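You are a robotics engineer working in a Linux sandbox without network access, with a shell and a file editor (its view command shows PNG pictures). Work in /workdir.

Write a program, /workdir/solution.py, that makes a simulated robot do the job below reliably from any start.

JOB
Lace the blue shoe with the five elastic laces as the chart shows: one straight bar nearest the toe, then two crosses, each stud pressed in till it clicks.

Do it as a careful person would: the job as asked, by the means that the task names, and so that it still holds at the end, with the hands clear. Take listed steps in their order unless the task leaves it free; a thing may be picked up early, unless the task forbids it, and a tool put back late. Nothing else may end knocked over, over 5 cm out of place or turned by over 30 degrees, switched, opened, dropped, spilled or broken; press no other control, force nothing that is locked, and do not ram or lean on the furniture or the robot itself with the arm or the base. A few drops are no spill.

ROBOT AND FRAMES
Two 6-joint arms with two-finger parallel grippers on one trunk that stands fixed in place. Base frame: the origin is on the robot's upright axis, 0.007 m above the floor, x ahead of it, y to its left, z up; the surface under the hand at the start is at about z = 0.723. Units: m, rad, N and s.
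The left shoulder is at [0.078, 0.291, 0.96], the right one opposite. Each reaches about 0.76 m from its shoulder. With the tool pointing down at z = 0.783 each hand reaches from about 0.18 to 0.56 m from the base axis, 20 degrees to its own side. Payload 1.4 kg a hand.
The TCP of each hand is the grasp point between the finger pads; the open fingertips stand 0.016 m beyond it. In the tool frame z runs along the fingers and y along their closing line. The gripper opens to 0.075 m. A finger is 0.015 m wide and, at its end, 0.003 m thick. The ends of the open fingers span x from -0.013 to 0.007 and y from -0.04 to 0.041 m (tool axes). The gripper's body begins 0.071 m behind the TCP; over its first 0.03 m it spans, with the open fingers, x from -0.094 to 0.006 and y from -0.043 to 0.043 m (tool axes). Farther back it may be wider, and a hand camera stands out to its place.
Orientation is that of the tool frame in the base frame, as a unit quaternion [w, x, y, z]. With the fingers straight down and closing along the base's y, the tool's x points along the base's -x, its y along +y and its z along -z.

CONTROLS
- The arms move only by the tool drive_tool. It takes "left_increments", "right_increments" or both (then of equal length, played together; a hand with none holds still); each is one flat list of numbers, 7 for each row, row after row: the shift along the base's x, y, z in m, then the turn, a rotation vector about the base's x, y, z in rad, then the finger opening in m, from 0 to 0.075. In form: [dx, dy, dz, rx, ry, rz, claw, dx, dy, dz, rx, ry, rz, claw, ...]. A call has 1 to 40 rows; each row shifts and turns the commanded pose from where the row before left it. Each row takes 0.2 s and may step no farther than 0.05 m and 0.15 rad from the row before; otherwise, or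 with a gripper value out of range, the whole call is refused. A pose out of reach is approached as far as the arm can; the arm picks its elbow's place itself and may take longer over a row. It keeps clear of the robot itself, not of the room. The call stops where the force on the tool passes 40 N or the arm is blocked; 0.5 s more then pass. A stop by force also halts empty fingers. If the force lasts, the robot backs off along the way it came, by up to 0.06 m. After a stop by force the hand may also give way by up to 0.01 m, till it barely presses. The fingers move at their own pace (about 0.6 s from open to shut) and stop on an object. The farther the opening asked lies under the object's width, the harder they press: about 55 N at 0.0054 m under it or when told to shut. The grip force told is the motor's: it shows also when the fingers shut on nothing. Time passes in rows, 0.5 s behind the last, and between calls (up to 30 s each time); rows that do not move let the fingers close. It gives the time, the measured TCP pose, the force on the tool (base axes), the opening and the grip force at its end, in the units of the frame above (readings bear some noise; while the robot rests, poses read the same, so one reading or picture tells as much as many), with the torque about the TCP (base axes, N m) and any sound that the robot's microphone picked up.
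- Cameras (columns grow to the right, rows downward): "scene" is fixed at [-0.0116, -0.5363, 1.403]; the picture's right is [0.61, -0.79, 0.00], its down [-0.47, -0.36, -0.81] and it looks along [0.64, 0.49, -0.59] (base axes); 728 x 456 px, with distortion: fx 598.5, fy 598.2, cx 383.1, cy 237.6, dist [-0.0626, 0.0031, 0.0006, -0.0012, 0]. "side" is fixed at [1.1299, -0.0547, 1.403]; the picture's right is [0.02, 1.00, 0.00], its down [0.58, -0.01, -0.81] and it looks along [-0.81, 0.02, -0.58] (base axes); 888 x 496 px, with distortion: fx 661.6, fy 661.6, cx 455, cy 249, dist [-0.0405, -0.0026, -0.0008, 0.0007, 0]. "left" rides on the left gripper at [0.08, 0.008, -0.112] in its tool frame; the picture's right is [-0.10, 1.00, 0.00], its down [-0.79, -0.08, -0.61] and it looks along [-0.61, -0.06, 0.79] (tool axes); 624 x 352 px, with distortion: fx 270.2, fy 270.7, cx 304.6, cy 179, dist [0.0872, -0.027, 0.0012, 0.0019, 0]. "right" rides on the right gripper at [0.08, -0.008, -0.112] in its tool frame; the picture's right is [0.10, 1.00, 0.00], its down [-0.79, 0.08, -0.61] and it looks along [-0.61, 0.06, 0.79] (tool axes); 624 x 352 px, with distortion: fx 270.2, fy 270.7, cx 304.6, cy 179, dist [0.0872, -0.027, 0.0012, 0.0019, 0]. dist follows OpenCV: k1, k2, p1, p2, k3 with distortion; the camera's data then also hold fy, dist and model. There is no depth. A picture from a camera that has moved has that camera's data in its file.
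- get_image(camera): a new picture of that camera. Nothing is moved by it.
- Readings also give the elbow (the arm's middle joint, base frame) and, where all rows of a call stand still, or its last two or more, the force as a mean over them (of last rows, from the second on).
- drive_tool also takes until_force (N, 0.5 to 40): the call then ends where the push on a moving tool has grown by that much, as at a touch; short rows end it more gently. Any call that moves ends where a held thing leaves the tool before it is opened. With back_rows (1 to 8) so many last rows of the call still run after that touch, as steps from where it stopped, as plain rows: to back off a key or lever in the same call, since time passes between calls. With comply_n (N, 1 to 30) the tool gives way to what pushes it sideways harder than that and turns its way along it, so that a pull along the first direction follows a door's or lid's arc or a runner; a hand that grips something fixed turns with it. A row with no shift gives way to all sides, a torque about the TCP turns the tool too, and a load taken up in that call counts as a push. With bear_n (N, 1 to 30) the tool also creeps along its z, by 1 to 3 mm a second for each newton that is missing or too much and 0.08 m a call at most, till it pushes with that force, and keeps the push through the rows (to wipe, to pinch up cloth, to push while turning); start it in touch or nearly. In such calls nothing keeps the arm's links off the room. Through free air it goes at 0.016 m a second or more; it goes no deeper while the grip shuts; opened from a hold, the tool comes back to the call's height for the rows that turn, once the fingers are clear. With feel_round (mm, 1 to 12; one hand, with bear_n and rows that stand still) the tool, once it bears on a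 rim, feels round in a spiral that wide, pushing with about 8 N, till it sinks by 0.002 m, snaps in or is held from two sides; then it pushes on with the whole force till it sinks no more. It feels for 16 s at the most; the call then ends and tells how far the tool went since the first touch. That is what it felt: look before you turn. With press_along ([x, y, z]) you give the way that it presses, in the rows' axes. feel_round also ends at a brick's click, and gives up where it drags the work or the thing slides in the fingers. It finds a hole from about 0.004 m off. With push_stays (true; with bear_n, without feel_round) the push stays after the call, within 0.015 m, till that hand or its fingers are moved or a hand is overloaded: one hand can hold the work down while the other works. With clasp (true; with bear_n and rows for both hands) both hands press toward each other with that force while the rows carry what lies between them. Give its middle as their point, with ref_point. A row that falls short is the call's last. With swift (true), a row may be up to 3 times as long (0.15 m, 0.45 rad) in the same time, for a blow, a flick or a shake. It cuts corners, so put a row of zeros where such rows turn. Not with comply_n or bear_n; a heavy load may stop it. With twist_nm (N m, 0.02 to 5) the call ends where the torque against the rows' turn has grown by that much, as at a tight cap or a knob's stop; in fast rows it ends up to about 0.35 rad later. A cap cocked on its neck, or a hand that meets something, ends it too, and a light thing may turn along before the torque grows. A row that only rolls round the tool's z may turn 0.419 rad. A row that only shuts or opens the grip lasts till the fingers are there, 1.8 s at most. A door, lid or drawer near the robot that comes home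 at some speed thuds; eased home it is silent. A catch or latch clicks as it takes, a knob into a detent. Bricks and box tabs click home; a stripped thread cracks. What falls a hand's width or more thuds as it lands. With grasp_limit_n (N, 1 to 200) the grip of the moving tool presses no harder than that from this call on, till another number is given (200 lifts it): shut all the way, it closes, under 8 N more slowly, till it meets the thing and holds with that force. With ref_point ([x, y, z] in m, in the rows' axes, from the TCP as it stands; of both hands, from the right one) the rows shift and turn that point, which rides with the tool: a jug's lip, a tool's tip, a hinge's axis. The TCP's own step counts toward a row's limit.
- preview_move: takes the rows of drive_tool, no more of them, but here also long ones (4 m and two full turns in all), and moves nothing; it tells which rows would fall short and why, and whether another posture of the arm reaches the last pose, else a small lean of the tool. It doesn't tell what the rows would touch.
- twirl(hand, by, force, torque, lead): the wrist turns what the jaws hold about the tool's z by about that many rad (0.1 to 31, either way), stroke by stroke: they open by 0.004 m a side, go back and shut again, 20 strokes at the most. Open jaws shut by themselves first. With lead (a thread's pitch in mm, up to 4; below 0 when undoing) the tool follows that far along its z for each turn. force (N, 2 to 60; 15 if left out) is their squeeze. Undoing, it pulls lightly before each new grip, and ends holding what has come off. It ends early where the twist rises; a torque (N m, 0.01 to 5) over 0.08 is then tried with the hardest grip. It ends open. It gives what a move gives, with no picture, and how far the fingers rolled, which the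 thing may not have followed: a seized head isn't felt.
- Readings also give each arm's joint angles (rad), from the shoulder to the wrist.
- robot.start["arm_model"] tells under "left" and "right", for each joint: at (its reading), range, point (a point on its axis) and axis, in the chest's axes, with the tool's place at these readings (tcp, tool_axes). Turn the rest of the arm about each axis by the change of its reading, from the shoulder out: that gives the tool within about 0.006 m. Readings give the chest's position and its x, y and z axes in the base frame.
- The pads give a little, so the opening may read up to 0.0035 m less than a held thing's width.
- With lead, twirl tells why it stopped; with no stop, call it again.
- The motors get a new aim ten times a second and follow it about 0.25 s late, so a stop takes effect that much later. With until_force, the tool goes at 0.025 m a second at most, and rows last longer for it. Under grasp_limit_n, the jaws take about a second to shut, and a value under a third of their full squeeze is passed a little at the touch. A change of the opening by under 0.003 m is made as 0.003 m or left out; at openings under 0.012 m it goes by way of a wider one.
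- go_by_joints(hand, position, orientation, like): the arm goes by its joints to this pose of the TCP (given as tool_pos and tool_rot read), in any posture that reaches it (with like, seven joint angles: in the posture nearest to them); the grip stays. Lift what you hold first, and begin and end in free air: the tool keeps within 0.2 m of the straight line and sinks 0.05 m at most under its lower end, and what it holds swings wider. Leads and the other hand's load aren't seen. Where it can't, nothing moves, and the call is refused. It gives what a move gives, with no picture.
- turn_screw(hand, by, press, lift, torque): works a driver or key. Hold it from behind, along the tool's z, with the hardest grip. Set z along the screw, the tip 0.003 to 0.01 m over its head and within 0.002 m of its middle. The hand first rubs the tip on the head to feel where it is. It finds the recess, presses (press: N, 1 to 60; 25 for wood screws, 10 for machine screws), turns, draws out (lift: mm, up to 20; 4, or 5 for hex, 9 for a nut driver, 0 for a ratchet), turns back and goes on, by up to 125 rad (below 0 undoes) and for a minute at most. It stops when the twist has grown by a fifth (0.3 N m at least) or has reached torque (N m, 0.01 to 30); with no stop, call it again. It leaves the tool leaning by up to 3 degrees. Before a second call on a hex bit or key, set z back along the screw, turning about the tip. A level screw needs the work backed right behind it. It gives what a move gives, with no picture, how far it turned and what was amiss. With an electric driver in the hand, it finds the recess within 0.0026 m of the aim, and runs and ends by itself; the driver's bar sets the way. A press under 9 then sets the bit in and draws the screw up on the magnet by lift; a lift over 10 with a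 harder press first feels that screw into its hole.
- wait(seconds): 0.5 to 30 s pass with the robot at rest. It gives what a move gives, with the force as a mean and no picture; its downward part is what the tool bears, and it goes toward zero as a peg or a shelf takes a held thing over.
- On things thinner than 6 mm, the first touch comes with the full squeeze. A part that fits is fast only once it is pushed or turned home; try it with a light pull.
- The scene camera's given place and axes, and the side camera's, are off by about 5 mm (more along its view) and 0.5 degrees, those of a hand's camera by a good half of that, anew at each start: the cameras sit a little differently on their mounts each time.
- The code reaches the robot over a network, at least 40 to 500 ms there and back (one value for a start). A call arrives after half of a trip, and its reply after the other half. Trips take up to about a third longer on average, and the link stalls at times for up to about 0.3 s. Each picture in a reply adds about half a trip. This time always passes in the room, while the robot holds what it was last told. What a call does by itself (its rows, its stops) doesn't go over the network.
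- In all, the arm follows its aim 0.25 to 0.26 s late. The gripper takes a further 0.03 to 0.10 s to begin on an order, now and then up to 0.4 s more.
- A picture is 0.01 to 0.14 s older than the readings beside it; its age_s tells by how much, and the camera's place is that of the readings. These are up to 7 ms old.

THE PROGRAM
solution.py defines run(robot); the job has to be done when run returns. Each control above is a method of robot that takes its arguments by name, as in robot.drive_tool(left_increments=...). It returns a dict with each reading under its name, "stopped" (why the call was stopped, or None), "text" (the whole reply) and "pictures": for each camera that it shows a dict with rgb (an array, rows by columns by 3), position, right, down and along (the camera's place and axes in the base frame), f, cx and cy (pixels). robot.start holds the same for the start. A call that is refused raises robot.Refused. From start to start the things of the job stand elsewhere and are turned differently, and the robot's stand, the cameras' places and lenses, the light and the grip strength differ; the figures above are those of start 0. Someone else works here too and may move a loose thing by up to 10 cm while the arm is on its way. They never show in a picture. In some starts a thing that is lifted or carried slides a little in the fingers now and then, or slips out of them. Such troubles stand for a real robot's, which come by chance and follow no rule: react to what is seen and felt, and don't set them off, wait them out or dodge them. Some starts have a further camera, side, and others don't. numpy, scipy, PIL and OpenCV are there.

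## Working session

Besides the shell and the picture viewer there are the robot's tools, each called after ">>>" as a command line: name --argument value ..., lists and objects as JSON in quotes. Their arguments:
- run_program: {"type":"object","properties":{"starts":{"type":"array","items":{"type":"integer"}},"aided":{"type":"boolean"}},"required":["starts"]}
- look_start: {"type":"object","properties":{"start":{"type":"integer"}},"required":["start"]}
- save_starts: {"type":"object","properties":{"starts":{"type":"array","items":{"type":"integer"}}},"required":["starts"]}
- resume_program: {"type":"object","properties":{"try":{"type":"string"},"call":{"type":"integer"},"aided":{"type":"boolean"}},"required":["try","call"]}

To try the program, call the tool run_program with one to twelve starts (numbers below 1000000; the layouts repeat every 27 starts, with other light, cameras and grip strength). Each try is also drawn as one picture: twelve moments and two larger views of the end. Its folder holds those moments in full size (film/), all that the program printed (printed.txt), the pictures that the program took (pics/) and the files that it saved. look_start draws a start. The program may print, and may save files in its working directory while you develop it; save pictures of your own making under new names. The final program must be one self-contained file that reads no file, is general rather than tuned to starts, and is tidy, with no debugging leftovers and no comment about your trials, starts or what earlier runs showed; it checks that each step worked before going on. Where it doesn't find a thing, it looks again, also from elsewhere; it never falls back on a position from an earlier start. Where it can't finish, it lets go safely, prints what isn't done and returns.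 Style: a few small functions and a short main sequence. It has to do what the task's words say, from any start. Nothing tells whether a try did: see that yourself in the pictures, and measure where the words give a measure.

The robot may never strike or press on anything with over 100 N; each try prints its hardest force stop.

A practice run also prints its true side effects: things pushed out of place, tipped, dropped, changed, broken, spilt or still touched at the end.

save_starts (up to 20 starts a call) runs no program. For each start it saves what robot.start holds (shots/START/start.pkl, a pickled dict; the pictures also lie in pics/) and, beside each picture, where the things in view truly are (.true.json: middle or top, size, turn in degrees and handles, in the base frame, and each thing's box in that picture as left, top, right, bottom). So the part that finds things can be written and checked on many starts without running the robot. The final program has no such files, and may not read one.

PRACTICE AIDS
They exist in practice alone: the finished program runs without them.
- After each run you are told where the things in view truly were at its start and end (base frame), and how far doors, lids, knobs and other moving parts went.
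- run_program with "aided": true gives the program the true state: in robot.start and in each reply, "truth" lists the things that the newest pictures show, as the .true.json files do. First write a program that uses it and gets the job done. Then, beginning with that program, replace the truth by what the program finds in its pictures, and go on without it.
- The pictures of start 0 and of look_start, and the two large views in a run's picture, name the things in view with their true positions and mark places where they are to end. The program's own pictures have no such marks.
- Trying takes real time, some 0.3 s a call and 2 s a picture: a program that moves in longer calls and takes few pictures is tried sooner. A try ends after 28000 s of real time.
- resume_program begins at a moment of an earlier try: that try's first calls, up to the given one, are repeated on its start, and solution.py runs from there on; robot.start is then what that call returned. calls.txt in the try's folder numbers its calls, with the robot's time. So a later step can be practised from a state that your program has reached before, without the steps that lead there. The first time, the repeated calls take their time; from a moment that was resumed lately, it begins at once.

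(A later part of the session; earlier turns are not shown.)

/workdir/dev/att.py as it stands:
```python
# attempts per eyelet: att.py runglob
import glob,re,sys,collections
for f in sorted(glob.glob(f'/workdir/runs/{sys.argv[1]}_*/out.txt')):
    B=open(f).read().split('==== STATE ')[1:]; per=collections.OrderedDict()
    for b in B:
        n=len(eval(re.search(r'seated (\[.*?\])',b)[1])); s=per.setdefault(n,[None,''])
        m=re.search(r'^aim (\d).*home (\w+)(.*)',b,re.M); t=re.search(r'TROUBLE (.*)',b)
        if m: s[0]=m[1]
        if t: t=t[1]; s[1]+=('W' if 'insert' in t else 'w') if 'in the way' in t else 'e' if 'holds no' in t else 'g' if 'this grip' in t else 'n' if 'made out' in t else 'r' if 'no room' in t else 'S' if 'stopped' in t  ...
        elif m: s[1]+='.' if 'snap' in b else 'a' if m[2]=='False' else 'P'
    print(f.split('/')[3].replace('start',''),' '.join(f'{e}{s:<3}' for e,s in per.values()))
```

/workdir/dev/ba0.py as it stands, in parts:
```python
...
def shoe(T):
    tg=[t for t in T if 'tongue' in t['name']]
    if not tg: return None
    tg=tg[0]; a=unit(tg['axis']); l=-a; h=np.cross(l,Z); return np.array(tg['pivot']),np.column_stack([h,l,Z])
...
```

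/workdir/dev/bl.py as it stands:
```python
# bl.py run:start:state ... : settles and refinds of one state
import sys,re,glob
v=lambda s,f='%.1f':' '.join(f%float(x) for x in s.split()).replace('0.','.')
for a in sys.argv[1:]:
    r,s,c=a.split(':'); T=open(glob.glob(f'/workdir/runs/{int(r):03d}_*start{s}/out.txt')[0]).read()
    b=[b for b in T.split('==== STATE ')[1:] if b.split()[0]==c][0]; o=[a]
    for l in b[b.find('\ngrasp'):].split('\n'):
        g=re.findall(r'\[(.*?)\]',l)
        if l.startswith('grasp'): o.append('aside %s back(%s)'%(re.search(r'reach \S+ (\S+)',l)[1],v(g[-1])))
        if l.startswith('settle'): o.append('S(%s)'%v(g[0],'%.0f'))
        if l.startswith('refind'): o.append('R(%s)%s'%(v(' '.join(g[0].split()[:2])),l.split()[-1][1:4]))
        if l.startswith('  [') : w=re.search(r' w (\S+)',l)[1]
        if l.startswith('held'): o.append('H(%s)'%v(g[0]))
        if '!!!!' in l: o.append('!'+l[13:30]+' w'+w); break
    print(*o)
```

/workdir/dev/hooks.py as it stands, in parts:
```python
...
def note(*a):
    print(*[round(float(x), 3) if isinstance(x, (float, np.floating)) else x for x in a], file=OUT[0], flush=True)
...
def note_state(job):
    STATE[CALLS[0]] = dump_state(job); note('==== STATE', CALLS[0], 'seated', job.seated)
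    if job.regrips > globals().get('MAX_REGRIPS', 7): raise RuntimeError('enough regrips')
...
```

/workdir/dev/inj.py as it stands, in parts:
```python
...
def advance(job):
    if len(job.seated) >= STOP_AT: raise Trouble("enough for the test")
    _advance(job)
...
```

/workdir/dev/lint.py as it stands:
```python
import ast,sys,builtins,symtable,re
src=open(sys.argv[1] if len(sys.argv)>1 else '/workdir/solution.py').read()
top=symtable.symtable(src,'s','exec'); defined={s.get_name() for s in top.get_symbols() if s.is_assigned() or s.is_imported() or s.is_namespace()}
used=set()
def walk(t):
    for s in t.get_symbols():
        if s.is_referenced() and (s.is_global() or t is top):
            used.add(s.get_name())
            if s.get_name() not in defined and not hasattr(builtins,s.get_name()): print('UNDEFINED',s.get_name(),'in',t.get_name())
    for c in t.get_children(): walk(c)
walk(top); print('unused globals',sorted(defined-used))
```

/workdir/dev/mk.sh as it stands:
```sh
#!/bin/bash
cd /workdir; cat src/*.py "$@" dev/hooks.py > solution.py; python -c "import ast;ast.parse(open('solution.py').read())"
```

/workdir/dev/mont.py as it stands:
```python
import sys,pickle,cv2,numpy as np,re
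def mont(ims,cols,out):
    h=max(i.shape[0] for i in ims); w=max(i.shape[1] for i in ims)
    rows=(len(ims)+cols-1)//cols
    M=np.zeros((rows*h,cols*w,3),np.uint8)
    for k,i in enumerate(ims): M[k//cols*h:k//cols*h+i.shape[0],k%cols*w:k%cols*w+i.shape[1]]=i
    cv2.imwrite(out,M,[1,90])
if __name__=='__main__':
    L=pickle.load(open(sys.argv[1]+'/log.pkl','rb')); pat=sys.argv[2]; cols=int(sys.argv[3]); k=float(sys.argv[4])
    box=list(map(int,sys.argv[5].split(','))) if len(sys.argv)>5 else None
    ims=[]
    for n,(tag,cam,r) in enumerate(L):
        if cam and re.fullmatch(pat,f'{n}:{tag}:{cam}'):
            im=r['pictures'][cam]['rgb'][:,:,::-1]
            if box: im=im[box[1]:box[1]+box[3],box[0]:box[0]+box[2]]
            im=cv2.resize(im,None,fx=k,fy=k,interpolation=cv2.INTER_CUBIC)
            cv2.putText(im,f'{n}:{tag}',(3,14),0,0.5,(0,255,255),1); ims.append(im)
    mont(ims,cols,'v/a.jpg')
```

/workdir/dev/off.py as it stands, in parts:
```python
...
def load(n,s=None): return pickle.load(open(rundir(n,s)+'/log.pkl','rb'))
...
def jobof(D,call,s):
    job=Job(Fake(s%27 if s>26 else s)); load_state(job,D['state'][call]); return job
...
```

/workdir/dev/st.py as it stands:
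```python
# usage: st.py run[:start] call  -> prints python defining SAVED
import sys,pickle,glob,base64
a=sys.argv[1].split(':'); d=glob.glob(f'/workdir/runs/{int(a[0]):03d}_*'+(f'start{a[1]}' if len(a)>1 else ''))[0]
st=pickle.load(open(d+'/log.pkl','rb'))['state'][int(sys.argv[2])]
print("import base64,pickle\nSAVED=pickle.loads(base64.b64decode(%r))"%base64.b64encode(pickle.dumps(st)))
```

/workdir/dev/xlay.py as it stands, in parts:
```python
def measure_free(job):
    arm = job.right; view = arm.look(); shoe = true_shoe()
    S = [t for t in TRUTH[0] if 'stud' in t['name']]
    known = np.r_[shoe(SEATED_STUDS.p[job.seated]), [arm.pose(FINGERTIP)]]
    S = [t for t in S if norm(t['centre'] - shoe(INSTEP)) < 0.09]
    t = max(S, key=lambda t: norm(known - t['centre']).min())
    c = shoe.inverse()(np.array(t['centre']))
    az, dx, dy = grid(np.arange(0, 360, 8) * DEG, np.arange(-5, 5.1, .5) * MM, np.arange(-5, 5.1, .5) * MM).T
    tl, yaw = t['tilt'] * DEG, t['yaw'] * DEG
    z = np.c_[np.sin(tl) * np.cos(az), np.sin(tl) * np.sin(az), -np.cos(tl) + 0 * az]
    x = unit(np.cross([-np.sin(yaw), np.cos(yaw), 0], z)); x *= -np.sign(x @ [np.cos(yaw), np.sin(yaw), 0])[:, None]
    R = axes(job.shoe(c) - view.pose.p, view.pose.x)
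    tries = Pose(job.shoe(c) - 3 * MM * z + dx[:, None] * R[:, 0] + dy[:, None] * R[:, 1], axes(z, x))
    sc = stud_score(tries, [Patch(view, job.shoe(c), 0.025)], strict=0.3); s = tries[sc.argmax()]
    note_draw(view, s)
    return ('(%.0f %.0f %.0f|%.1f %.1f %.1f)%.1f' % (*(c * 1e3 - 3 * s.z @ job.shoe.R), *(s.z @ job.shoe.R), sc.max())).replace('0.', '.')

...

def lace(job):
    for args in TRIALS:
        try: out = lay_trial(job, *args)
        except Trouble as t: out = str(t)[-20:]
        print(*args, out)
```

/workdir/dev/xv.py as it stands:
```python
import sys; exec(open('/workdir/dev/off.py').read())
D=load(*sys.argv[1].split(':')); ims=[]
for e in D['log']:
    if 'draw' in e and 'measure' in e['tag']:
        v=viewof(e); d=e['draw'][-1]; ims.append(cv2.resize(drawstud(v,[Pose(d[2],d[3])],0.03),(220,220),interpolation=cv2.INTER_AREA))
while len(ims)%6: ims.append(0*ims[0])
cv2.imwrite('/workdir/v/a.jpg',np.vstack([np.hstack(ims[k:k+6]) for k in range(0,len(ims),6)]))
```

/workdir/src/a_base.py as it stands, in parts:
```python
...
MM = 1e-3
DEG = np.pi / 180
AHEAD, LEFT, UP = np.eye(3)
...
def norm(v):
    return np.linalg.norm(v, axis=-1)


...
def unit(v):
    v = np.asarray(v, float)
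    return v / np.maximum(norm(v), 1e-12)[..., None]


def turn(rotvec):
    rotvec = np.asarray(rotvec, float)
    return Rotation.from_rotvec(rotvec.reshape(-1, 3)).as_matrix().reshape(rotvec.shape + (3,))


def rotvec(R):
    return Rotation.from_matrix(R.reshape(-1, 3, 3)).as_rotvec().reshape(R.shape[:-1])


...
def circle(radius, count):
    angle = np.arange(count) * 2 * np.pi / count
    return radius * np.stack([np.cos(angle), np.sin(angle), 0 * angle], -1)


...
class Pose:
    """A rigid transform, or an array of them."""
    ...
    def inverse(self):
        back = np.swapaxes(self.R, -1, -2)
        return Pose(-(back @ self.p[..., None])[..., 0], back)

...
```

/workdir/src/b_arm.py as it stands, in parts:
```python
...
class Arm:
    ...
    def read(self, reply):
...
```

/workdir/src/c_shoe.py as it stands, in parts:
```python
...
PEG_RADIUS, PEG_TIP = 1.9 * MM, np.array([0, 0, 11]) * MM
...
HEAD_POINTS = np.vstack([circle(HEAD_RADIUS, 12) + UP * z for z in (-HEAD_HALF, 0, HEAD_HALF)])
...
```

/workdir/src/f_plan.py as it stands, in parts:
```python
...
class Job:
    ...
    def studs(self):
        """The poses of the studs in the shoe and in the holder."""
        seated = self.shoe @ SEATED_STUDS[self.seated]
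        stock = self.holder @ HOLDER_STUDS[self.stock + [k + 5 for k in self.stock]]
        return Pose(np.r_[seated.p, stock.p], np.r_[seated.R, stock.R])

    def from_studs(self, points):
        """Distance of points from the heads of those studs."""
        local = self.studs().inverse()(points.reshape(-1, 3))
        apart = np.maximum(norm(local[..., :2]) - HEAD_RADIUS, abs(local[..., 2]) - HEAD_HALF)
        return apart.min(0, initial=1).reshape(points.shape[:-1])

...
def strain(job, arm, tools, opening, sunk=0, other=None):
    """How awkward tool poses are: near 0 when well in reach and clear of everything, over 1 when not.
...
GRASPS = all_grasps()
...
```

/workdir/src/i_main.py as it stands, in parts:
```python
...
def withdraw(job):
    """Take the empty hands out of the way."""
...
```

>>> run_program --starts '[59,64,1001,3003,5005,9009,202,207]' --aided true

```text
start 59: the program ran to its end; ended at 1445 s after 618 calls; force stops 0; side effects: none; picture: runs/051_start59/film.png
truly, at the start (base frame, m): orange elastic lace middle [0.529, 0.218, 0.755]; lace stud middle [0.501, 0.204, 0.755], turned -65.0 degrees; lace stud middle [0.557, 0.231, 0.755], turned 115.0 degrees; orange elastic lace middle [0.547, 0.18, 0.755]; lace stud middle [0.519, 0.166, 0.755], turned -65.0 degrees; lace stud middle [0.575, 0.193, 0.755], turned 115.0 degrees; orange elastic lace middle [0.565, 0.142, 0.755]; lace stud middle [0.537, 0.128, 0.755], turned -65.0 degrees; lace stud middle [0.593, 0.155, 0.755], turned 115.0 degrees; orange elastic lace middle [0.583, 0.104, 0.755]; lace stud middle [0.555, 0.09, 0.755], turned -65.0 degrees; lace stud middle [0.611, 0.117, 0.755], turned 115.0 degrees; orange elastic lace middle [0.601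, 0.066, 0.755]; lace stud middle [0.573, 0.052, 0.755], turned -65.0 degrees; lace stud middle [0.629, 0.079, 0.755], turned 115.0 degrees; blue shoe tongue middle [0.546, -0.333, 0.839], turned to -6.5 degrees (shut -43.0, open 0.0)
truly, at the end (base frame, m): orange elastic lace middle [0.505, -0.325, 0.832]; lace stud middle [0.497, -0.346, 0.834], turned -17.0 degrees; lace stud middle [0.506, -0.302, 0.834], turned 168.0 degrees; orange elastic lace middle [0.528, -0.33, 0.845]; lace stud middle [0.512, -0.349, 0.841], turned -35.0 degrees; lace stud middle [0.536, -0.308, 0.849], turned 147.0 degrees; orange elastic lace middle [0.528, -0.33, 0.846]; lace stud middle [0.527, -0.353, 0.85], turned -9.0 degrees; lace stud middle [0.521, -0.305, 0.841], turned -168.0 degrees; orange elastic lace middle [0.558, -0.335, 0.863]; lace stud middle [0.542, -0.356, 0.858], turned -46.0 degrees; lace stud middle [0.569, -0.312, 0.859], turned 150.0 degrees; orange elastic lace middle [0.559, -0.335, 0.866]; lace stud middle [0.559, -0.361, 0.86], turned 1.0 degrees; lace stud middle [0.552, -0.311, 0.857], turned -170.0 degrees; blue shoe tongue middle [0.548, -0.334, 0.839], turned to -6.3 degrees (shut -43.0, open 0.0)
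truly, parts that move: blue shoe tongue turns from -43 (shut) to 0 (open) degrees: -6.5 at the start, -6.6 to -6.3 on the way, -6.3 at the end
All ten studs have clicked home.

start 64: the program ran to its end; ended at 1975 s after 787 calls; force stops 0; side effects: none; picture: runs/051_start64/film.png
truly, at the start (base frame, m): orange elastic lace middle [0.578, 0.19, 0.754]; lace stud middle [0.548, 0.185, 0.754], turned -81.0 degrees; lace stud middle [0.609, 0.195, 0.754], turned 99.0 degrees; orange elastic lace middle [0.585, 0.148, 0.754]; lace stud middle [0.554, 0.143, 0.754], turned -81.0 degrees; lace stud middle [0.615, 0.153, 0.754], turned 99.0 degrees; orange elastic lace middle [0.592, 0.107, 0.754]; lace stud middle [0.561, 0.102, 0.754], turned -81.0 degrees; lace stud middle [0.622, 0.112, 0.754], turned 99.0 degrees; orange elastic lace middle [0.598, 0.065, 0.754]; lace stud middle [0.568, 0.061, 0.754], turned -81.0 degrees; lace stud middle [0.629, 0.07, 0.754], turned 99.0 degrees; orange elastic lace middle [0.605, 0.024, 0.754]; lace stud middle [0.574, 0.019, 0.754], turned -81.0 degrees; lace stud middle [0.636, 0.029, 0.754], turned 99.0 degrees; blue shoe tongue middle [0.514, -0.325, 0.838], turned to -6.5 degrees (shut -43.0, open 0.0)
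truly, at the end (base frame, m): orange elastic lace middle [0.472, -0.327, 0.831]; lace stud middle [0.468, -0.35, 0.832], turned 2.0 degrees; lace stud middle [0.466, -0.305, 0.832], turned -176.0 degrees; orange elastic lace middle [0.494, -0.327, 0.843]; lace stud middle [0.483, -0.35, 0.84], turned -26.0 degrees; lace stud middle [0.497, -0.303, 0.848], turned 161.0 degrees; orange elastic lace middle [0.493, -0.327, 0.844]; lace stud middle [0.498, -0.349, 0.848], turned 42.0 degrees; lace stud middle [0.481, -0.304, 0.84], turned -155.0 degrees; orange elastic lace middle [0.524, -0.325, 0.859]; lace stud middle [0.514, -0.349, 0.857], turned -33.0 degrees; lace stud middle [0.53, -0.301, 0.857], turned 164.0 degrees; orange elastic lace middle [0.523, -0.327, 0.862]; lace stud middle [0.532, -0.35, 0.859], turned 40.0 degrees; lace stud middle [0.513, -0.303, 0.856], turned -148.0 degrees; blue shoe tongue middle [0.514, -0.326, 0.838], turned to -6.3 degrees (shut -43.0, open 0.0)
truly, parts that move: blue shoe tongue turns from -43 (shut) to 0 (open) degrees: -6.5 at the start, -6.5 to -6.2 on the way, -6.3 at the end
Trying again: the right hand holds no stud.
All ten studs have clicked home.

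start 1001: the program ran to its end; ended at 1337 s after 563 calls; force stops 0; side effects: none; picture: runs/051_start1001/film.png
truly, at the start (base frame, m): orange elastic lace middle [0.612, 0.054, 0.737]; lace stud middle [0.586, 0.069, 0.737], turned -121.0 degrees; lace stud middle [0.639, 0.038, 0.737], turned 59.0 degrees; orange elastic lace middle [0.591, 0.017, 0.737]; lace stud middle [0.564, 0.033, 0.737], turned -121.0 degrees; lace stud middle [0.618, 0.002, 0.737], turned 59.0 degrees; orange elastic lace middle [0.569, -0.019, 0.737]; lace stud middle [0.543, -0.003, 0.737], turned -121.0 degrees; lace stud middle [0.596, -0.034, 0.737], turned 59.0 degrees; orange elastic lace middle [0.548, -0.055, 0.737]; lace stud middle [0.521, -0.039, 0.737], turned -121.0 degrees; lace stud middle [0.574, -0.071, 0.737], turned 59.0 degrees; orange elastic lace middle [0.526, -0.091, 0.737]; lace stud middle [0.5, -0.075, 0.737], turned -121.0 degrees; lace stud middle [0.553, -0.107, 0.737], turned 59.0 degrees; blue shoe tongue middle [0.43, -0.387, 0.821], turned to -6.5 degrees (shut -43.0, open 0.0)
truly, at the end (base frame, m): orange elastic lace middle [0.44, -0.387, 0.841]; lace stud middle [0.425, -0.408, 0.84], turned -28.0 degrees; lace stud middle [0.455, -0.368, 0.841], turned 145.0 degrees; orange elastic lace middle [0.411, -0.38, 0.826]; lace stud middle [0.395, -0.4, 0.824], turned -40.0 degrees; lace stud middle [0.423, -0.36, 0.832], turned 141.0 degrees; orange elastic lace middle [0.386, -0.375, 0.812]; lace stud middle [0.38, -0.395, 0.816], turned -12.0 degrees; lace stud middle [0.393, -0.352, 0.815], turned 165.0 degrees; orange elastic lace middle [0.413, -0.38, 0.829]; lace stud middle [0.41, -0.404, 0.832],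 turned -5.0 degrees; lace stud middle [0.408, -0.356, 0.823], turned -172.0 degrees; orange elastic lace middle [0.441, -0.389, 0.844]; lace stud middle [0.441, -0.415, 0.842], turned 6.0 degrees; lace stud middle [0.438, -0.364, 0.84], turned -177.0 degrees; blue shoe tongue middle [0.432, -0.387, 0.821], turned to -6.3 degrees (shut -43.0, open 0.0)
truly, parts that move: blue shoe tongue turns from -43 (shut) to 0 (open) degrees: -6.5 at the start, -6.6 to -6.2 on the way, -6.3 at the end
All ten studs have clicked home.

start 3003: the program ran to its end; ended at 2076 s after 823 calls; force stops 0; side effects: none; picture: runs/051_start3003/film.png
truly, at the start (base frame, m): orange elastic lace middle [0.601, 0.125, 0.756]; lace stud middle [0.57, 0.128, 0.756], turned -96.0 degrees; lace stud middle [0.632, 0.122, 0.756], turned 84.0 degrees; orange elastic lace middle [0.597, 0.083, 0.756]; lace stud middle [0.566, 0.086, 0.756], turned -96.0 degrees; lace stud middle [0.628, 0.08, 0.756], turned 84.0 degrees; orange elastic lace middle [0.593, 0.042, 0.756]; lace stud middle [0.562, 0.045, 0.756], turned -96.0 degrees; lace stud middle [0.623, 0.038, 0.756], turned 84.0 degrees; orange elastic lace middle [0.588, 0.0, 0.756]; lace stud middle [0.558, 0.003, 0.756], turned -96.0 degrees; lace stud middle [0.619, -0.003, 0.756], turned 84.0 degrees; orange elastic lace middle [0.584, -0.042, 0.756]; lace stud middle [0.553, -0.039, 0.756], turned -96.0 degrees; lace stud middle [0.615, -0.045, 0.756], turned 84.0 degrees; lace holder middle [0.593, 0.042, 0.747], turned -96.0 degrees
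truly, at the end (base frame, m): orange elastic lace middle [0.515, -0.32, 0.832]; lace stud middle [0.513, -0.34, 0.834], turned -11.0 degrees; lace stud middle [0.512, -0.295, 0.834], turned -178.0 degrees; orange elastic lace middle [0.537, -0.316, 0.844]; lace stud middle [0.528, -0.34, 0.842], turned -22.0 degrees; lace stud middle [0.542, -0.294, 0.851], turned 143.0 degrees; orange elastic lace middle [0.538, -0.317, 0.847]; lace stud middle [0.542, -0.34, 0.852], turned 36.0 degrees; lace stud middle [0.527, -0.294, 0.842], turned -155.0 degrees; orange elastic lace middle [0.567, -0.32, 0.86]; lace stud middle [0.56, -0.339, 0.859], turned -153.0 degrees; lace stud middle [0.575, -0.291, 0.86], turned 158.0 degrees; orange elastic lace middle [0.568, -0.32, 0.862]; lace stud middle [0.575, -0.348, 0.855], turned 32.0 degrees; lace stud middle [0.558, -0.293, 0.859], turned -168.0 degrees; blue shoe tongue middle [0.56, -0.316, 0.84], turned to -6.9 degrees (shut -43.0, open 0.0)
truly, parts that move: blue shoe tongue turns from -43 (shut) to 0 (open) degrees: -6.5 at the start, -6.9 to -6.1 on the way, -6.9 at the end
Taking a new grip: the stud cannot be brought to its eyelet in this grip.
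Taking a new grip: the stud cannot be brought to its eyelet in this grip.
Taking a new grip: the stud cannot be brought to its eyelet in this grip.
Taking a new grip: the stud cannot be brought to its eyelet in this grip.
Trying again: the shoe cannot be made out.
Taking a new grip: something is in the way of the right hand.
Taking a new grip: something is in the way of the right hand.
untimeError('enough regrips')
                                                      ^^^^^^^^^^^^^^^^^^^^^^^^^^^^^^^^^^^^
RuntimeError: enough regrips

start 5005: the program ran to its end; ended at 1950 s after 744 calls; force stops 0; side effects: none; picture: runs/051_start5005/film.png
truly, at the start (base frame, m): orange elastic lace middle [0.578, 0.19, 0.741]; lace stud middle [0.548, 0.185, 0.741], turned -81.0 degrees; lace stud middle [0.609, 0.195, 0.741], turned 99.0 degrees; orange elastic lace middle [0.585, 0.149, 0.741]; lace stud middle [0.554, 0.144, 0.741], turned -81.0 degrees; lace stud middle [0.615, 0.153, 0.741], turned 99.0 degrees; orange elastic lace middle [0.592, 0.107, 0.741]; lace stud middle [0.561, 0.102, 0.741], turned -81.0 degrees; lace stud middle [0.622, 0.112, 0.741], turned 99.0 degrees; orange elastic lace middle [0.598, 0.066, 0.741]; lace stud middle [0.568, 0.061, 0.741], turned -81.0 degrees; lace stud middle [0.629, 0.071, 0.741], turned 99.0 degrees; orange elastic lace middle [0.605, 0.024, 0.741]; lace stud middle [0.574, 0.019, 0.741], turned -81.0 degrees; lace stud middle [0.635, 0.029, 0.741], turned 99.0 degrees; blue shoe tongue middle [0.514, -0.325, 0.825], turned to -6.5 degrees (shut -43.0, open 0.0)
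truly, at the end (base frame, m): orange elastic lace middle [0.466, -0.327, 0.816]; lace stud middle [0.466, -0.348, 0.82], turned -2.0 degrees; lace stud middle [0.464, -0.303, 0.819], turned 177.0 degrees; orange elastic lace middle [0.491, -0.324, 0.83]; lace stud middle [0.481, -0.348, 0.828], turned -18.0 degrees; lace stud middle [0.494, -0.301, 0.836], turned 152.0 degrees; orange elastic lace middle [0.49, -0.325, 0.831]; lace stud middle [0.497, -0.347, 0.836], turned 58.0 degrees; lace stud middle [0.479, -0.302, 0.827], turned -153.0 degrees; orange elastic lace middle [0.523, -0.322, 0.85]; lace stud middle [0.513, -0.346, 0.844], turned -20.0 degrees; lace stud middle [0.527, -0.298, 0.845], turned 163.0 degrees; orange elastic lace middle [0.515, -0.327, 0.851]; lace stud middle [0.53, -0.347, 0.846], turned 42.0 degrees; lace stud middle [0.51, -0.301, 0.844], turned -165.0 degrees; blue shoe tongue middle [0.513, -0.324, 0.824], turned to -7.6 degrees (shut -43.0, open 0.0)
truly, parts that move: blue shoe tongue turns from -43 (shut) to 0 (open) degrees: -6.5 at the start, -7.6 to -6.4 on the way, -7.6 at the end
Trying again: the right hand cannot reach there.
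Trying again: the right hand holds no stud.
Trying again: something is in the way of the right hand.
All ten studs have clicked home.

start 9009: the program ran to its end; ended at 2427 s after 939 calls; force stops 0; side effects: none; picture: runs/051_start9009/film.png
truly, at the start (base frame, m): orange elastic lace middle [0.573, 0.26, 0.751]; lace stud middle [0.543, 0.254, 0.751], turned -79.0 degrees; lace stud middle [0.604, 0.266, 0.751], turned 101.0 degrees; orange elastic lace middle [0.582, 0.219, 0.751]; lace stud middle [0.551, 0.213, 0.751], turned -79.0 degrees; lace stud middle [0.612, 0.225, 0.751], turned 101.0 degrees; orange elastic lace middle [0.59, 0.178, 0.751]; lace stud middle [0.559, 0.172, 0.751], turned -79.0 degrees; lace stud middle [0.62, 0.184, 0.751], turned 101.0 degrees; orange elastic lace middle [0.598, 0.137, 0.751]; lace stud middle [0.568, 0.13, 0.751], turned -79.0 degrees; lace stud middle [0.628, 0.143, 0.751], turned 101.0 degrees; orange elastic lace middle [0.606, 0.095, 0.751]; lace stud middle [0.576, 0.089, 0.751], turned -79.0 degrees; lace stud middle [0.637, 0.101, 0.751], turned 101.0 degrees; lace holder middle [0.59, 0.178, 0.741], turned -79.0 degrees
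truly, at the end (base frame, m): orange elastic lace middle [0.576, -0.233, 0.828]; lace stud middle [0.575, -0.252, 0.829], turned -10.0 degrees; lace stud middle [0.567, -0.208, 0.829], turned -168.0 degrees; orange elastic lace middle [0.598, -0.225, 0.841]; lace stud middle [0.59, -0.25, 0.837], turned -26.0 degrees; lace stud middle [0.596, -0.202, 0.846], turned 165.0 degrees; orange elastic lace middle [0.598, -0.224, 0.845]; lace stud middle [0.605, -0.247, 0.846], turned 15.0 degrees; lace stud middle [0.581, -0.205, 0.837], turned -146.0 degrees; orange elastic lace middle [0.627, -0.219, 0.856]; lace stud middle [0.621, -0.243, 0.854], turned -14.0 degrees; lace stud middle [0.629, -0.194, 0.855], turned 170.0 degrees; orange elastic lace middle [0.628, -0.223, 0.856]; lace stud middle [0.638, -0.248, 0.85], turned 102.0 degrees; lace stud middle [0.612, -0.199, 0.854], turned -151.0 degrees; blue shoe tongue middle [0.617, -0.221, 0.835], turned to -6.5 degrees (shut -43.0, open 0.0)
truly, parts that move: blue shoe tongue turns from -43 (shut) to 0 (open) degrees: -6.5 at the start, -6.6 to -6.5 on the way, -6.5 at the end
Taking a new grip: there is no room for the right hand to get there.
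Taking a new grip: the stud cannot be brought to its eyelet in this grip.
Trying again: something is in the way of the right hand.
Taking a new grip: the stud cannot be brought to its eyelet in this grip.
Taking a new grip: the stud cannot be brought to its eyelet in this grip.
Taking a new grip: the stud cannot be brought to its eyelet in this grip.
Taking a new grip: the stud cannot be brought to its eyelet in this grip.
Taking a new grip: the stud cannot be brought to its eyelet in this grip.
Taking a new grip: the stud cannot be brought to its eyelet in this grip.
untimeError('enough regrips')
                                                      ^^^^^^^^^^^^^^^^^^^^^^^^^^^^^^^^^^^^
RuntimeError: enough regrips

start 202: the program ran to its end; ended at 1541 s after 635 calls; force stops 0; side effects: none; picture: runs/051_start202/film.png
truly, at the start (base frame, m): orange elastic lace middle [0.676, 0.137, 0.739]; lace stud middle [0.646, 0.145, 0.739], turned -106.0 degrees; lace stud middle [0.706, 0.128, 0.739], turned 74.0 degrees; orange elastic lace middle [0.665, 0.097, 0.739]; lace stud middle [0.635, 0.105, 0.739], turned -106.0 degrees; lace stud middle [0.694, 0.088, 0.739], turned 74.0 degrees; orange elastic lace middle [0.653, 0.056, 0.739]; lace stud middle [0.623, 0.065, 0.739], turned -106.0 degrees; lace stud middle [0.683, 0.048, 0.739], turned 74.0 degrees; orange elastic lace middle [0.641, 0.016, 0.739]; lace stud middle [0.612, 0.024, 0.739], turned -106.0 degrees; lace stud middle [0.671, 0.007, 0.739], turned 74.0 degrees; orange elastic lace middle [0.63, -0.025, 0.739]; lace stud middle [0.6, -0.016, 0.739], turned -106.0 degrees; lace stud middle [0.659, -0.033, 0.739], turned 74.0 degrees; blue shoe tongue middle [0.519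, -0.367, 0.823], turned to -6.5 degrees (shut -43.0, open 0.0)
truly, at the end (base frame, m): orange elastic lace middle [0.475, -0.359, 0.813]; lace stud middle [0.47, -0.379, 0.817], turned -14.0 degrees; lace stud middle [0.481, -0.335, 0.817], turned 167.0 degrees; orange elastic lace middle [0.499, -0.368, 0.832]; lace stud middle [0.485, -0.383, 0.825], turned -118.0 degrees; lace stud middle [0.511, -0.342, 0.833], turned 143.0 degrees; orange elastic lace middle [0.496, -0.364, 0.825]; lace stud middle [0.5, -0.387, 0.833], turned 51.0 degrees; lace stud middle [0.496, -0.339, 0.825], turned -171.0 degrees; orange elastic lace middle [0.529, -0.368, 0.842]; lace stud middle [0.516, -0.39, 0.841], turned -35.0 degrees; lace stud middle [0.543, -0.348, 0.842], turned 149.0 degrees; orange elastic lace middle [0.529, -0.371, 0.843]; lace stud middle [0.532, -0.396, 0.843], turned 14.0 degrees; lace stud middle [0.526, -0.346, 0.841], turned -174.0 degrees; blue shoe tongue middle [0.522, -0.368, 0.823], turned to -6.5 degrees (shut -43.0, open 0.0)
truly, parts that move: blue shoe tongue turns from -43 (shut) to 0 (open) degrees: -6.5 at the start, -6.6 to -6.5 on the way, -6.5 at the end
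Trying again: the right hand holds no stud.
All ten studs have clicked home.

start 207: the program ran to its end; ended at 2043 s after 743 calls; force stops 0; side effects: none; picture: runs/051_start207/film.png
truly, at the start (base frame, m): orange elastic lace middle [0.514, 0.299, 0.742]; lace stud middle [0.484, 0.293, 0.742], turned -79.0 degrees; lace stud middle [0.545, 0.305, 0.742], turned 101.0 degrees; orange elastic lace middle [0.523, 0.258, 0.742]; lace stud middle [0.492, 0.252, 0.742], turned -79.0 degrees; lace stud middle [0.553, 0.264, 0.742], turned 101.0 degrees; orange elastic lace middle [0.531, 0.217, 0.742]; lace stud middle [0.5, 0.21, 0.742], turned -79.0 degrees; lace stud middle [0.561, 0.223, 0.742], turned 101.0 degrees; orange elastic lace middle [0.539, 0.175, 0.742]; lace stud middle [0.509, 0.169, 0.742], turned -79.0 degrees; lace stud middle [0.569, 0.181, 0.742], turned 101.0 degrees; orange elastic lace middle [0.547, 0.134, 0.742]; lace stud middle [0.517, 0.128, 0.742], turned -79.0 degrees; lace stud middle [0.578, 0.14, 0.742], turned 101.0 degrees; blue shoe tongue middle [0.555, -0.181, 0.826], turned to -6.5 degrees (shut -43.0, open 0.0)
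truly, at the end (base frame, m): orange elastic lace middle [0.518, -0.189, 0.82]; lace stud middle [0.517, -0.213, 0.82], turned 4.0 degrees; lace stud middle [0.507, -0.169, 0.82], turned -164.0 degrees; orange elastic lace middle [0.537, -0.185, 0.831]; lace stud middle [0.531, -0.21, 0.829], turned -10.0 degrees; lace stud middle [0.537, -0.162, 0.837], turned 168.0 degrees; orange elastic lace middle [0.538, -0.185, 0.836]; lace stud middle [0.546, -0.207, 0.838], turned 37.0 degrees; lace stud middle [0.522, -0.166, 0.828], turned -145.0 degrees; orange elastic lace middle [0.567, -0.178, 0.849]; lace stud middle [0.562, -0.203, 0.845], turned -8.0 degrees; lace stud middle [0.568, -0.153, 0.847], turned 176.0 degrees; orange elastic lace middle [0.569, -0.18, 0.85]; lace stud middle [0.579, -0.202, 0.848], turned 8.0 degrees; lace stud middle [0.552, -0.159, 0.845], turned -152.0 degrees; blue shoe tongue middle [0.558, -0.181, 0.826], turned to -6.5 degrees (shut -43.0, open 0.0)
truly, parts that move: blue shoe tongue turns from -43 (shut) to 0 (open) degrees: -6.5 at the start, -6.5 to -6.3 on the way, -6.5 at the end
All ten studs have clicked home.
```

```bash
cd /workdir; python dev/att.py 051; sed -i "s/.replace('0.','.')/.replace('-0.','-.').replace(' 0.',' .')/" dev/sq.py dev/bl.py; for a in "3003 9" "9009 9" "207 9"; do python dev/sq.py 51 $a | sed 's/ e([^)]*)//g; s/ H([^)]*)//g' | cut -c1-230; echo; done
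```

```text
051_1001 5.   0.   7.   1.   6.   2a.  9.   3.   8.   4a. 
051_202 5.   0.   7.   1P.  6.   2.   9e.  3a.  8.   4a. 
051_207 5.   0a.  7.   1P.  6.   2a.  9.   3aa. 8.   4a. 
051_3003 5.   0a.  7.   1a.  6.   2a.  9.   3a.  8.   4aggggWWP
051_5005 5.   0.   7.   1.   6.   2a.  9.   3?aP. 8.   4Pew.
051_59 5.   0.   7.   1a.  6.   2a.  9.   3.   8.   4a. 
051_64 5.   0.   7.   1a.  6.   2a.  9e.  3aa. 8.   4aaP.
051_9009 5.   0a.  7.   1a.  6.   2ra. 9P.  3aa. 8.   4agwgggggg
551 L(69 -32 36|-1.0 .1 -.0|0.1 .8 .6)0.91 c4.7 G(2.0 .0 13.3 th110 xy1.0 r0.51)
572 AIM 4.34 (48 37 55) E(-1 2 -1)
585 L(73 -34 36|-1.0 .2 -.1|0.1 .9 .3)0.92 c7.1 G(2.0 .0 13.3 th110 xy0.9 r0.93)
604 ANEW 1.32 !the stud cannot be brought t
610 L(73 -33 36|-.9 .3 -.0|0.2 .7 -.7)0.90 c6.5 G(2.0 .0 13.1 th105 xy-0.3 r0.48)
632 ANEW 1.19 !the stud cannot be brought t
638 L(67 -33 35|-.9 .4 .3|0.3 .9 -.3)0.87 c7.6 G(4.2 .0 13.9 th120 xy0.3 r0.55)
661 ANEW 1.52 !the stud cannot be brought t
667 L(70 -32 36|-.9 .3 .3|0.3 .9 .1)0.90 c6.7 G(1.8 .0 13.6 th115 xy0.7 r0.46)
686 ANEW 1.59 !the stud cannot be brought t !the shoe cannot be made out 
713 L(44 -34 37|0.5 .5 -.7|-.5 .8 .2)0.99 c2.2 G(3.9 .0 17.6 th15 xy0.7 r0.33)
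733 AIM 0.66 home(0 0 0) !something is in the way of s
748 L(82 -27 35|-.9 .3 .2|0.3 .9 .2)0.90 c6.6 G(4.2 .0 13.9 th120 xy1.0 r1.15)
769 AIM 4.52 (48 37 55) !something is in the way of s
784 L(73 -22 43|0.3 .4 -.8|0.3 -.9 -.3)0.87 c1.4 G(1.0 .0 15.7 th0 xy-1.0 r0.51)
809 AIM 0.76 home(6 1 -15)stuck E(0 0 0)
823

661 L(69 -31 37|-1.0 .2 .0|0.1 .8 .6)0.93 c4.8 G(4.2 .0 13.9 th120 xy1.0 r0.22)
685 AIM 4.10 (48 37 55) E(0 1 -2)
700 L(74 -32 36|-1.0 .2 -.0|0.2 .9 .4)0.90 c6.8 G(1.8 .0 13.6 th115 xy0.9 r0.52)
720 ANEW 1.46 !the stud cannot be brought t
726 L(73 -32 36|-.9 .3 .1|0.3 .9 -.3)0.88 c6.8 G(1.8 .0 13.6 th115 xy0.3 r0.56) !something is in the way of s
759 L(73 -32 36|-1.0 .3 -.0|0.3 .9 -.3)0.88 c7.6 G(1.7 .0 13.9 th120 xy0.3 r0.42)
781 ANEW 1.75 !the stud cannot be brought t
787 L(67 -30 37|-.6 .5 .6|0.7 .8 .0)0.81 c9.4 G(5.4 .0 13.3 th140 xy0.7 r0.52)
813 ANEW 2.04 !the stud cannot be brought t
819 L(70 -31 37|-.8 .4 .4|0.5 .9 .1)0.88 c7.3 G(1.7 .0 13.9 th120 xy0.7 r0.95)
844 ANEW 1.47 !the stud cannot be brought t
850 L(74 -32 36|-1.0 .3 -.0|0.2 .9 -.4)0.94 c7.3 G(1.8 .0 13.6 th115 xy0.0 r1.07)
873 ANEW 1.63 !the stud cannot be brought t
879 L(72 -32 36|-.9 .3 .1|0.2 .9 -.3)0.89 c6.9 G(1.8 .0 13.6 th115 xy0.3 r0.61)
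902 ANEW 1.58 !the stud cannot be brought t
908 L(71 -32 36|-.9 .3 .2|0.4 .8 .3)0.91 c7.2 G(1.7 .0 13.9 th120 xy0.9 r0.90)
933 ANEW 1.56 !the stud cannot be brought t
939

661 L(66 -34 37|-.7 .5 -.5|0.0 .7 .7)0.92 c2.1 G(2.0 .0 14.0 th70 xy1.0 r0.25)
684 AIM 1.95 (32 -4 15) E(-0 2 -1)
694 L(75 -26 52|-.2 .3 -.9|0.2 .9 .2)0.97 c1.9 G(1.1 .0 15.8 th35 xy1.0 r0.64)
714 AIM 1.26 home(6 -2 30) E(-1 0 -0) SNAP
```

```bash
cd /workdir && python - <<'E'
s=open('dev/xlay.py').read()
s=s.replace("""x = unit(np.cross([-np.sin(yaw), np.cos(yaw), 0], z)); x *= -np.sign(x @ [np.cos(yaw), np.sin(yaw), 0])[:, None]""",
"""x = unit(np.cross([-np.sin(yaw), np.cos(yaw), 0], z)); x *= np.sign(x @ [np.cos(yaw), np.sin(yaw), 0])[:, None]; x = np.cross(-z, x)""")
s=s.replace("""    return ('(%.0f %.0f %.0f|%.1f %.1f %.1f)%.1f' % (*(c * 1e3 - 3 * s.z @ job.shoe.R), *(s.z @ job.shoe.R), sc.max())).replace('0.', '.')""",
"""    note('FREE', c * 1e3 - 3 * s.z @ job.shoe.R, s.z @ job.shoe.R, s.x @ job.shoe.R, job.seated)
    return ('(%.0f %.0f %.0f|%.1f %.1f %.1f)' % (*(c * 1e3 - 3 * s.z @ job.shoe.R), *(s.z @ job.shoe.R))).replace('0.', '.')""")
s=s.replace("""def lace(job):
    for args""","""def lace(job):
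    for _ in range(12):
        if len(job.seated) == NSEAT and job.right.holding: break
        note_state(job)
        try: advance(job)
        except Trouble as t: print(t); withdraw(job)
    note_state(job)
    for args""")
open('dev/xlay.py','w').write(s)
E
grep "==== STATE" runs/051_start3003/out.txt | awk '{print $3, NF-4}' | tr '\n' ';' | cut -c150-
cat > /tmp/a.py <<'E'
import sys; exec(open('/workdir/dev/off.py').read())
OUT[0]=open('/dev/null','w')
for s in (3003,9009,5005,1001,202):
    D=load(51,s); c=[c for c,st in D['state'].items() if c!='shoe' and len(st['seated'])==9][0]; job=jobof(D,c,s); o=[]
    for phi in (90,150):
      g=GRASPS[np.argmin([norm(rotvec(GRASPS.R@(turn(LEFT*115*DEG)@turn(UP*phi*DEG)).T))])]
      for lean in (20,32,45,58):
        best=[]
        for spin in range(-135,136,15):
            leans=circle(lean*DEG,32); tips = Pose(UP * MM * (5.7 - 7 * norm(leans))[:, None], turn(leans) @ turn(UP * spin*DEG)); studs = job.hole @ tips @ Pose(-PEG_TIP)
            cs=strain(job, job.right, studs @ g.inverse(), 15 * MM, 2 * MM)+ np.exp(-job.from_studs(studs(HEAD_POINTS)).min(1) / MM - 1); best.append((cs.min(),spin,*studs.z[cs.argmin()]@job.shoe.R))
        if min(best)[0]<20: o.append('%d/%d: %.1f @%d (%.1f %.1f %.1f)'%(phi,lean,*min(best)))
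    print(s,*o)
E
python /tmp/a.py
```

```text
7 7;469 7;487 7;496 8;515 8;536 8;551 9;572 9;585 9;604 9;610 9;632 9;638 9;661 9;667 9;686 9;713 9;733 9;748 9;769 9;784 9;809 9;823 9;
3003 90/20: 2.6 @120 (0.0 0.9 -0.5) 90/32: 2.1 @120 (-0.1 0.9 -0.3) 90/45: 1.3 @120 (-0.2 1.0 -0.1) 90/58: 0.4 @45 (-0.6 0.8 -0.2) 150/20: 18.3 @135 (-0.0 0.9 -0.5) 150/32: 12.8 @135 (-0.1 0.9 -0.3) 150/45: 4.3 @120 (-0.4 0.8 -0.4) 150/58: 0.4 @105 (-0.6 0.8 -0.2)
9009 90/20: 4.2 @105 (-0.1 0.7 -0.7) 90/32: 2.4 @120 (-0.1 0.9 -0.3) 90/45: 1.5 @120 (-0.2 1.0 -0.1) 90/58: 0.4 @45 (-0.6 0.8 -0.2) 150/20: 18.3 @135 (-0.0 0.9 -0.5) 150/32: 12.8 @135 (-0.1 0.9 -0.3) 150/45: 4.3 @120 (-0.4 0.8 -0.4) 150/58: 0.4 @105 (-0.6 0.8 -0.2)
5005 90/20: 2.2 @135 (0.2 0.9 -0.4) 90/32: 1.1 @135 (0.1 1.0 -0.2) 90/45: 0.6 @135 (-0.0 1.0 -0.0) 90/58: 0.5 @135 (0.0 1.0 0.2) 150/20: 18.8 @135 (-0.0 0.9 -0.5) 150/32: 12.8 @135 (-0.1 0.9 -0.3) 150/45: 4.4 @120 (-0.4 0.8 -0.4) 150/58: 0.7 @120 (-0.6 0.8 -0.2)
1001 90/20: 2.6 @120 (0.0 0.9 -0.5) 90/32: 1.2 @135 (0.0 1.0 -0.2) 90/45: 0.6 @135 (-0.0 1.0 -0.0) 90/58: 0.5 @135 (0.0 1.0 0.2) 150/32: 12.8 @135 (-0.1 0.9 -0.3) 150/45: 6.5 @-135 (0.5 0.9 0.1) 150/58: 0.7 @120 (-0.6 0.8 -0.2)
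202 90/20: 2.6 @120 (0.0 0.9 -0.5) 90/32: 1.3 @135 (0.0 1.0 -0.2) 90/45: 0.7 @135 (-0.0 1.0 -0.0) 90/58: 0.5 @135 (0.0 1.0 0.2) 150/20: 18.3 @135 (-0.0 0.9 -0.5) 150/32: 12.8 @135 (-0.1 0.9 -0.3) 150/45: 4.3 @120 (-0.4 0.8 -0.4) 150/58: 0.6 @105 (-0.6 0.8 -0.2)
```

```bash
cd /workdir && cat > /tmp/x.py <<'E'
NSEAT=8
TRIALS=[(h,l,s) for h in (0.019,0.027,0.036) for l in (0.2,0.6,1.0) for s in (0.6,0.2,-0.2)]
E
python dev/st.py 51:3003 536 > /tmp/st.py; dev/mk.sh /tmp/st.py dev/xlay.py /tmp/x.py; python dev/lint.py
```

```text
unused globals ['contextlib', 'time']
```

>>> resume_program --try "051_start3003" --call 536 --aided true

```text
start 3003: the program ran to its end; ended at 1689 s after 133 calls; force stops 0; side effects: elastic b is still touched; picture: runs/052_start3003/film.png
truly, at the start (base frame, m): orange elastic lace middle [0.601, 0.125, 0.756]; lace stud middle [0.57, 0.128, 0.756], turned -96.0 degrees; lace stud middle [0.632, 0.122, 0.756], turned 84.0 degrees; orange elastic lace middle [0.597, 0.083, 0.756]; lace stud middle [0.566, 0.086, 0.756], turned -96.0 degrees; lace stud middle [0.628, 0.08, 0.756], turned 84.0 degrees; orange elastic lace middle [0.593, 0.042, 0.756]; lace stud middle [0.562, 0.045, 0.756], turned -96.0 degrees; lace stud middle [0.623, 0.038, 0.756], turned 84.0 degrees; orange elastic lace middle [0.588, 0.0, 0.756]; lace stud middle [0.558, 0.003, 0.756], turned -96.0 degrees; lace stud middle [0.619, -0.003, 0.756], turned 84.0 degrees; orange elastic lace middle [0.584, -0.042, 0.756]; lace stud middle [0.553, -0.039, 0.756], turned -96.0 degrees; lace stud middle [0.615, -0.045, 0.756], turned 84.0 degrees; lace holder middle [0.593, 0.042, 0.747], turned -96.0 degrees
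truly, at the end (base frame, m): orange elastic lace middle [0.518, -0.32, 0.833]; lace stud middle [0.515, -0.341, 0.834], turned -10.0 degrees; lace stud middle [0.513, -0.296, 0.834], turned -177.0 degrees; orange elastic lace middle [0.538, -0.316, 0.844]; lace stud middle [0.53, -0.341, 0.842], turned -21.0 degrees; lace stud middle [0.543, -0.294, 0.851], turned 145.0 degrees; orange elastic lace middle [0.54, -0.317, 0.846]; lace stud middle [0.546, -0.34, 0.851], turned 35.0 degrees; lace stud middle [0.528, -0.295, 0.842], turned -154.0 degrees; orange elastic lace middle [0.571, -0.315, 0.863]; lace stud middle [0.562, -0.339, 0.859], turned -16.0 degrees; lace stud middle [0.576, -0.291, 0.86], turned 165.0 degrees; orange elastic lace middle [0.543, -0.331, 0.906]; lace stud middle [0.543, -0.331, 0.877], turned 18.0 degrees; lace stud middle [0.537, -0.321, 0.922], turned -154.0 degrees; blue shoe tongue middle [0.561, -0.316, 0.841], turned to -6.0 degrees (shut -43.0, open 0.0)
truly, parts that move: blue shoe tongue turns from -43 (shut) to 0 (open) degrees: -6.5 at the start, -6.6 to -6 on the way, -6 at the end
0.019 0.2 0.6 d cannot reach there
0.019 0.2 0.2 d cannot reach there
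0.019 0.2 -0.2 d cannot reach there
0.019 0.6 0.6 (65 -27 40|-.1 -.8 -.6)
0.019 0.6 0.2 (64 -32 40|.1 .8 -.5)
0.019 0.6 -0.2 (62 -30 41|1.0 .1 -.1)
0.019 1.0 0.6 (66 -27 40|-.2 -.7 -.7)
0.019 1.0 0.2 (64 -25 48|.5 -.0 -.8)
0.019 1.0 -0.2 (66 -30 39|.8 .5 .3)
0.027 0.2 0.6 d cannot reach there
0.027 0.2 0.2 d cannot reach there
0.027 0.2 -0.2 d cannot reach there
0.027 0.6 0.6 (68 -30 40|-.6 .4 -.7)
0.027 0.6 0.2 (69 -29 39|-.6 -.4 -.7)
0.027 0.6 -0.2 (65 -28 38|.8 -.4 .4)
0.027 1.0 0.6 (67 -30 41|-.4 .4 -.8)
0.027 1.0 0.2 (69 -31 39|-.7 .3 -.6)
0.027 1.0 -0.2 (65 -30 39|.9 .2 .4)
0.036 0.2 0.6 d cannot reach there
0.036 0.2 0.2 d cannot reach there
0.036 0.2 -0.2 d cannot reach there
0.036 0.6 0.6 (68 -30 40|-.7 .3 -.7)
0.036 0.6 0.2 (67 -28 40|-.2 -.7 -.7)
0.036 0.6 -0.2 (65 -31 37|.9 .2 .4)
0.036 1.0 0.6 (69 -31 39|-.7 .3 -.6)
0.036 1.0 0.2 (65 -30 38|.9 .1 .3)
0.036 1.0 -0.2 (65 -30 38|.9 .1 .4)
All ten studs have clicked home.
```

```bash
cd /workdir && sed -i 's/(220,220)/(170,170)/; s/0.03),/0.024),/' dev/xv.py && python dev/xv.py 52
```

```text
(no output)
```

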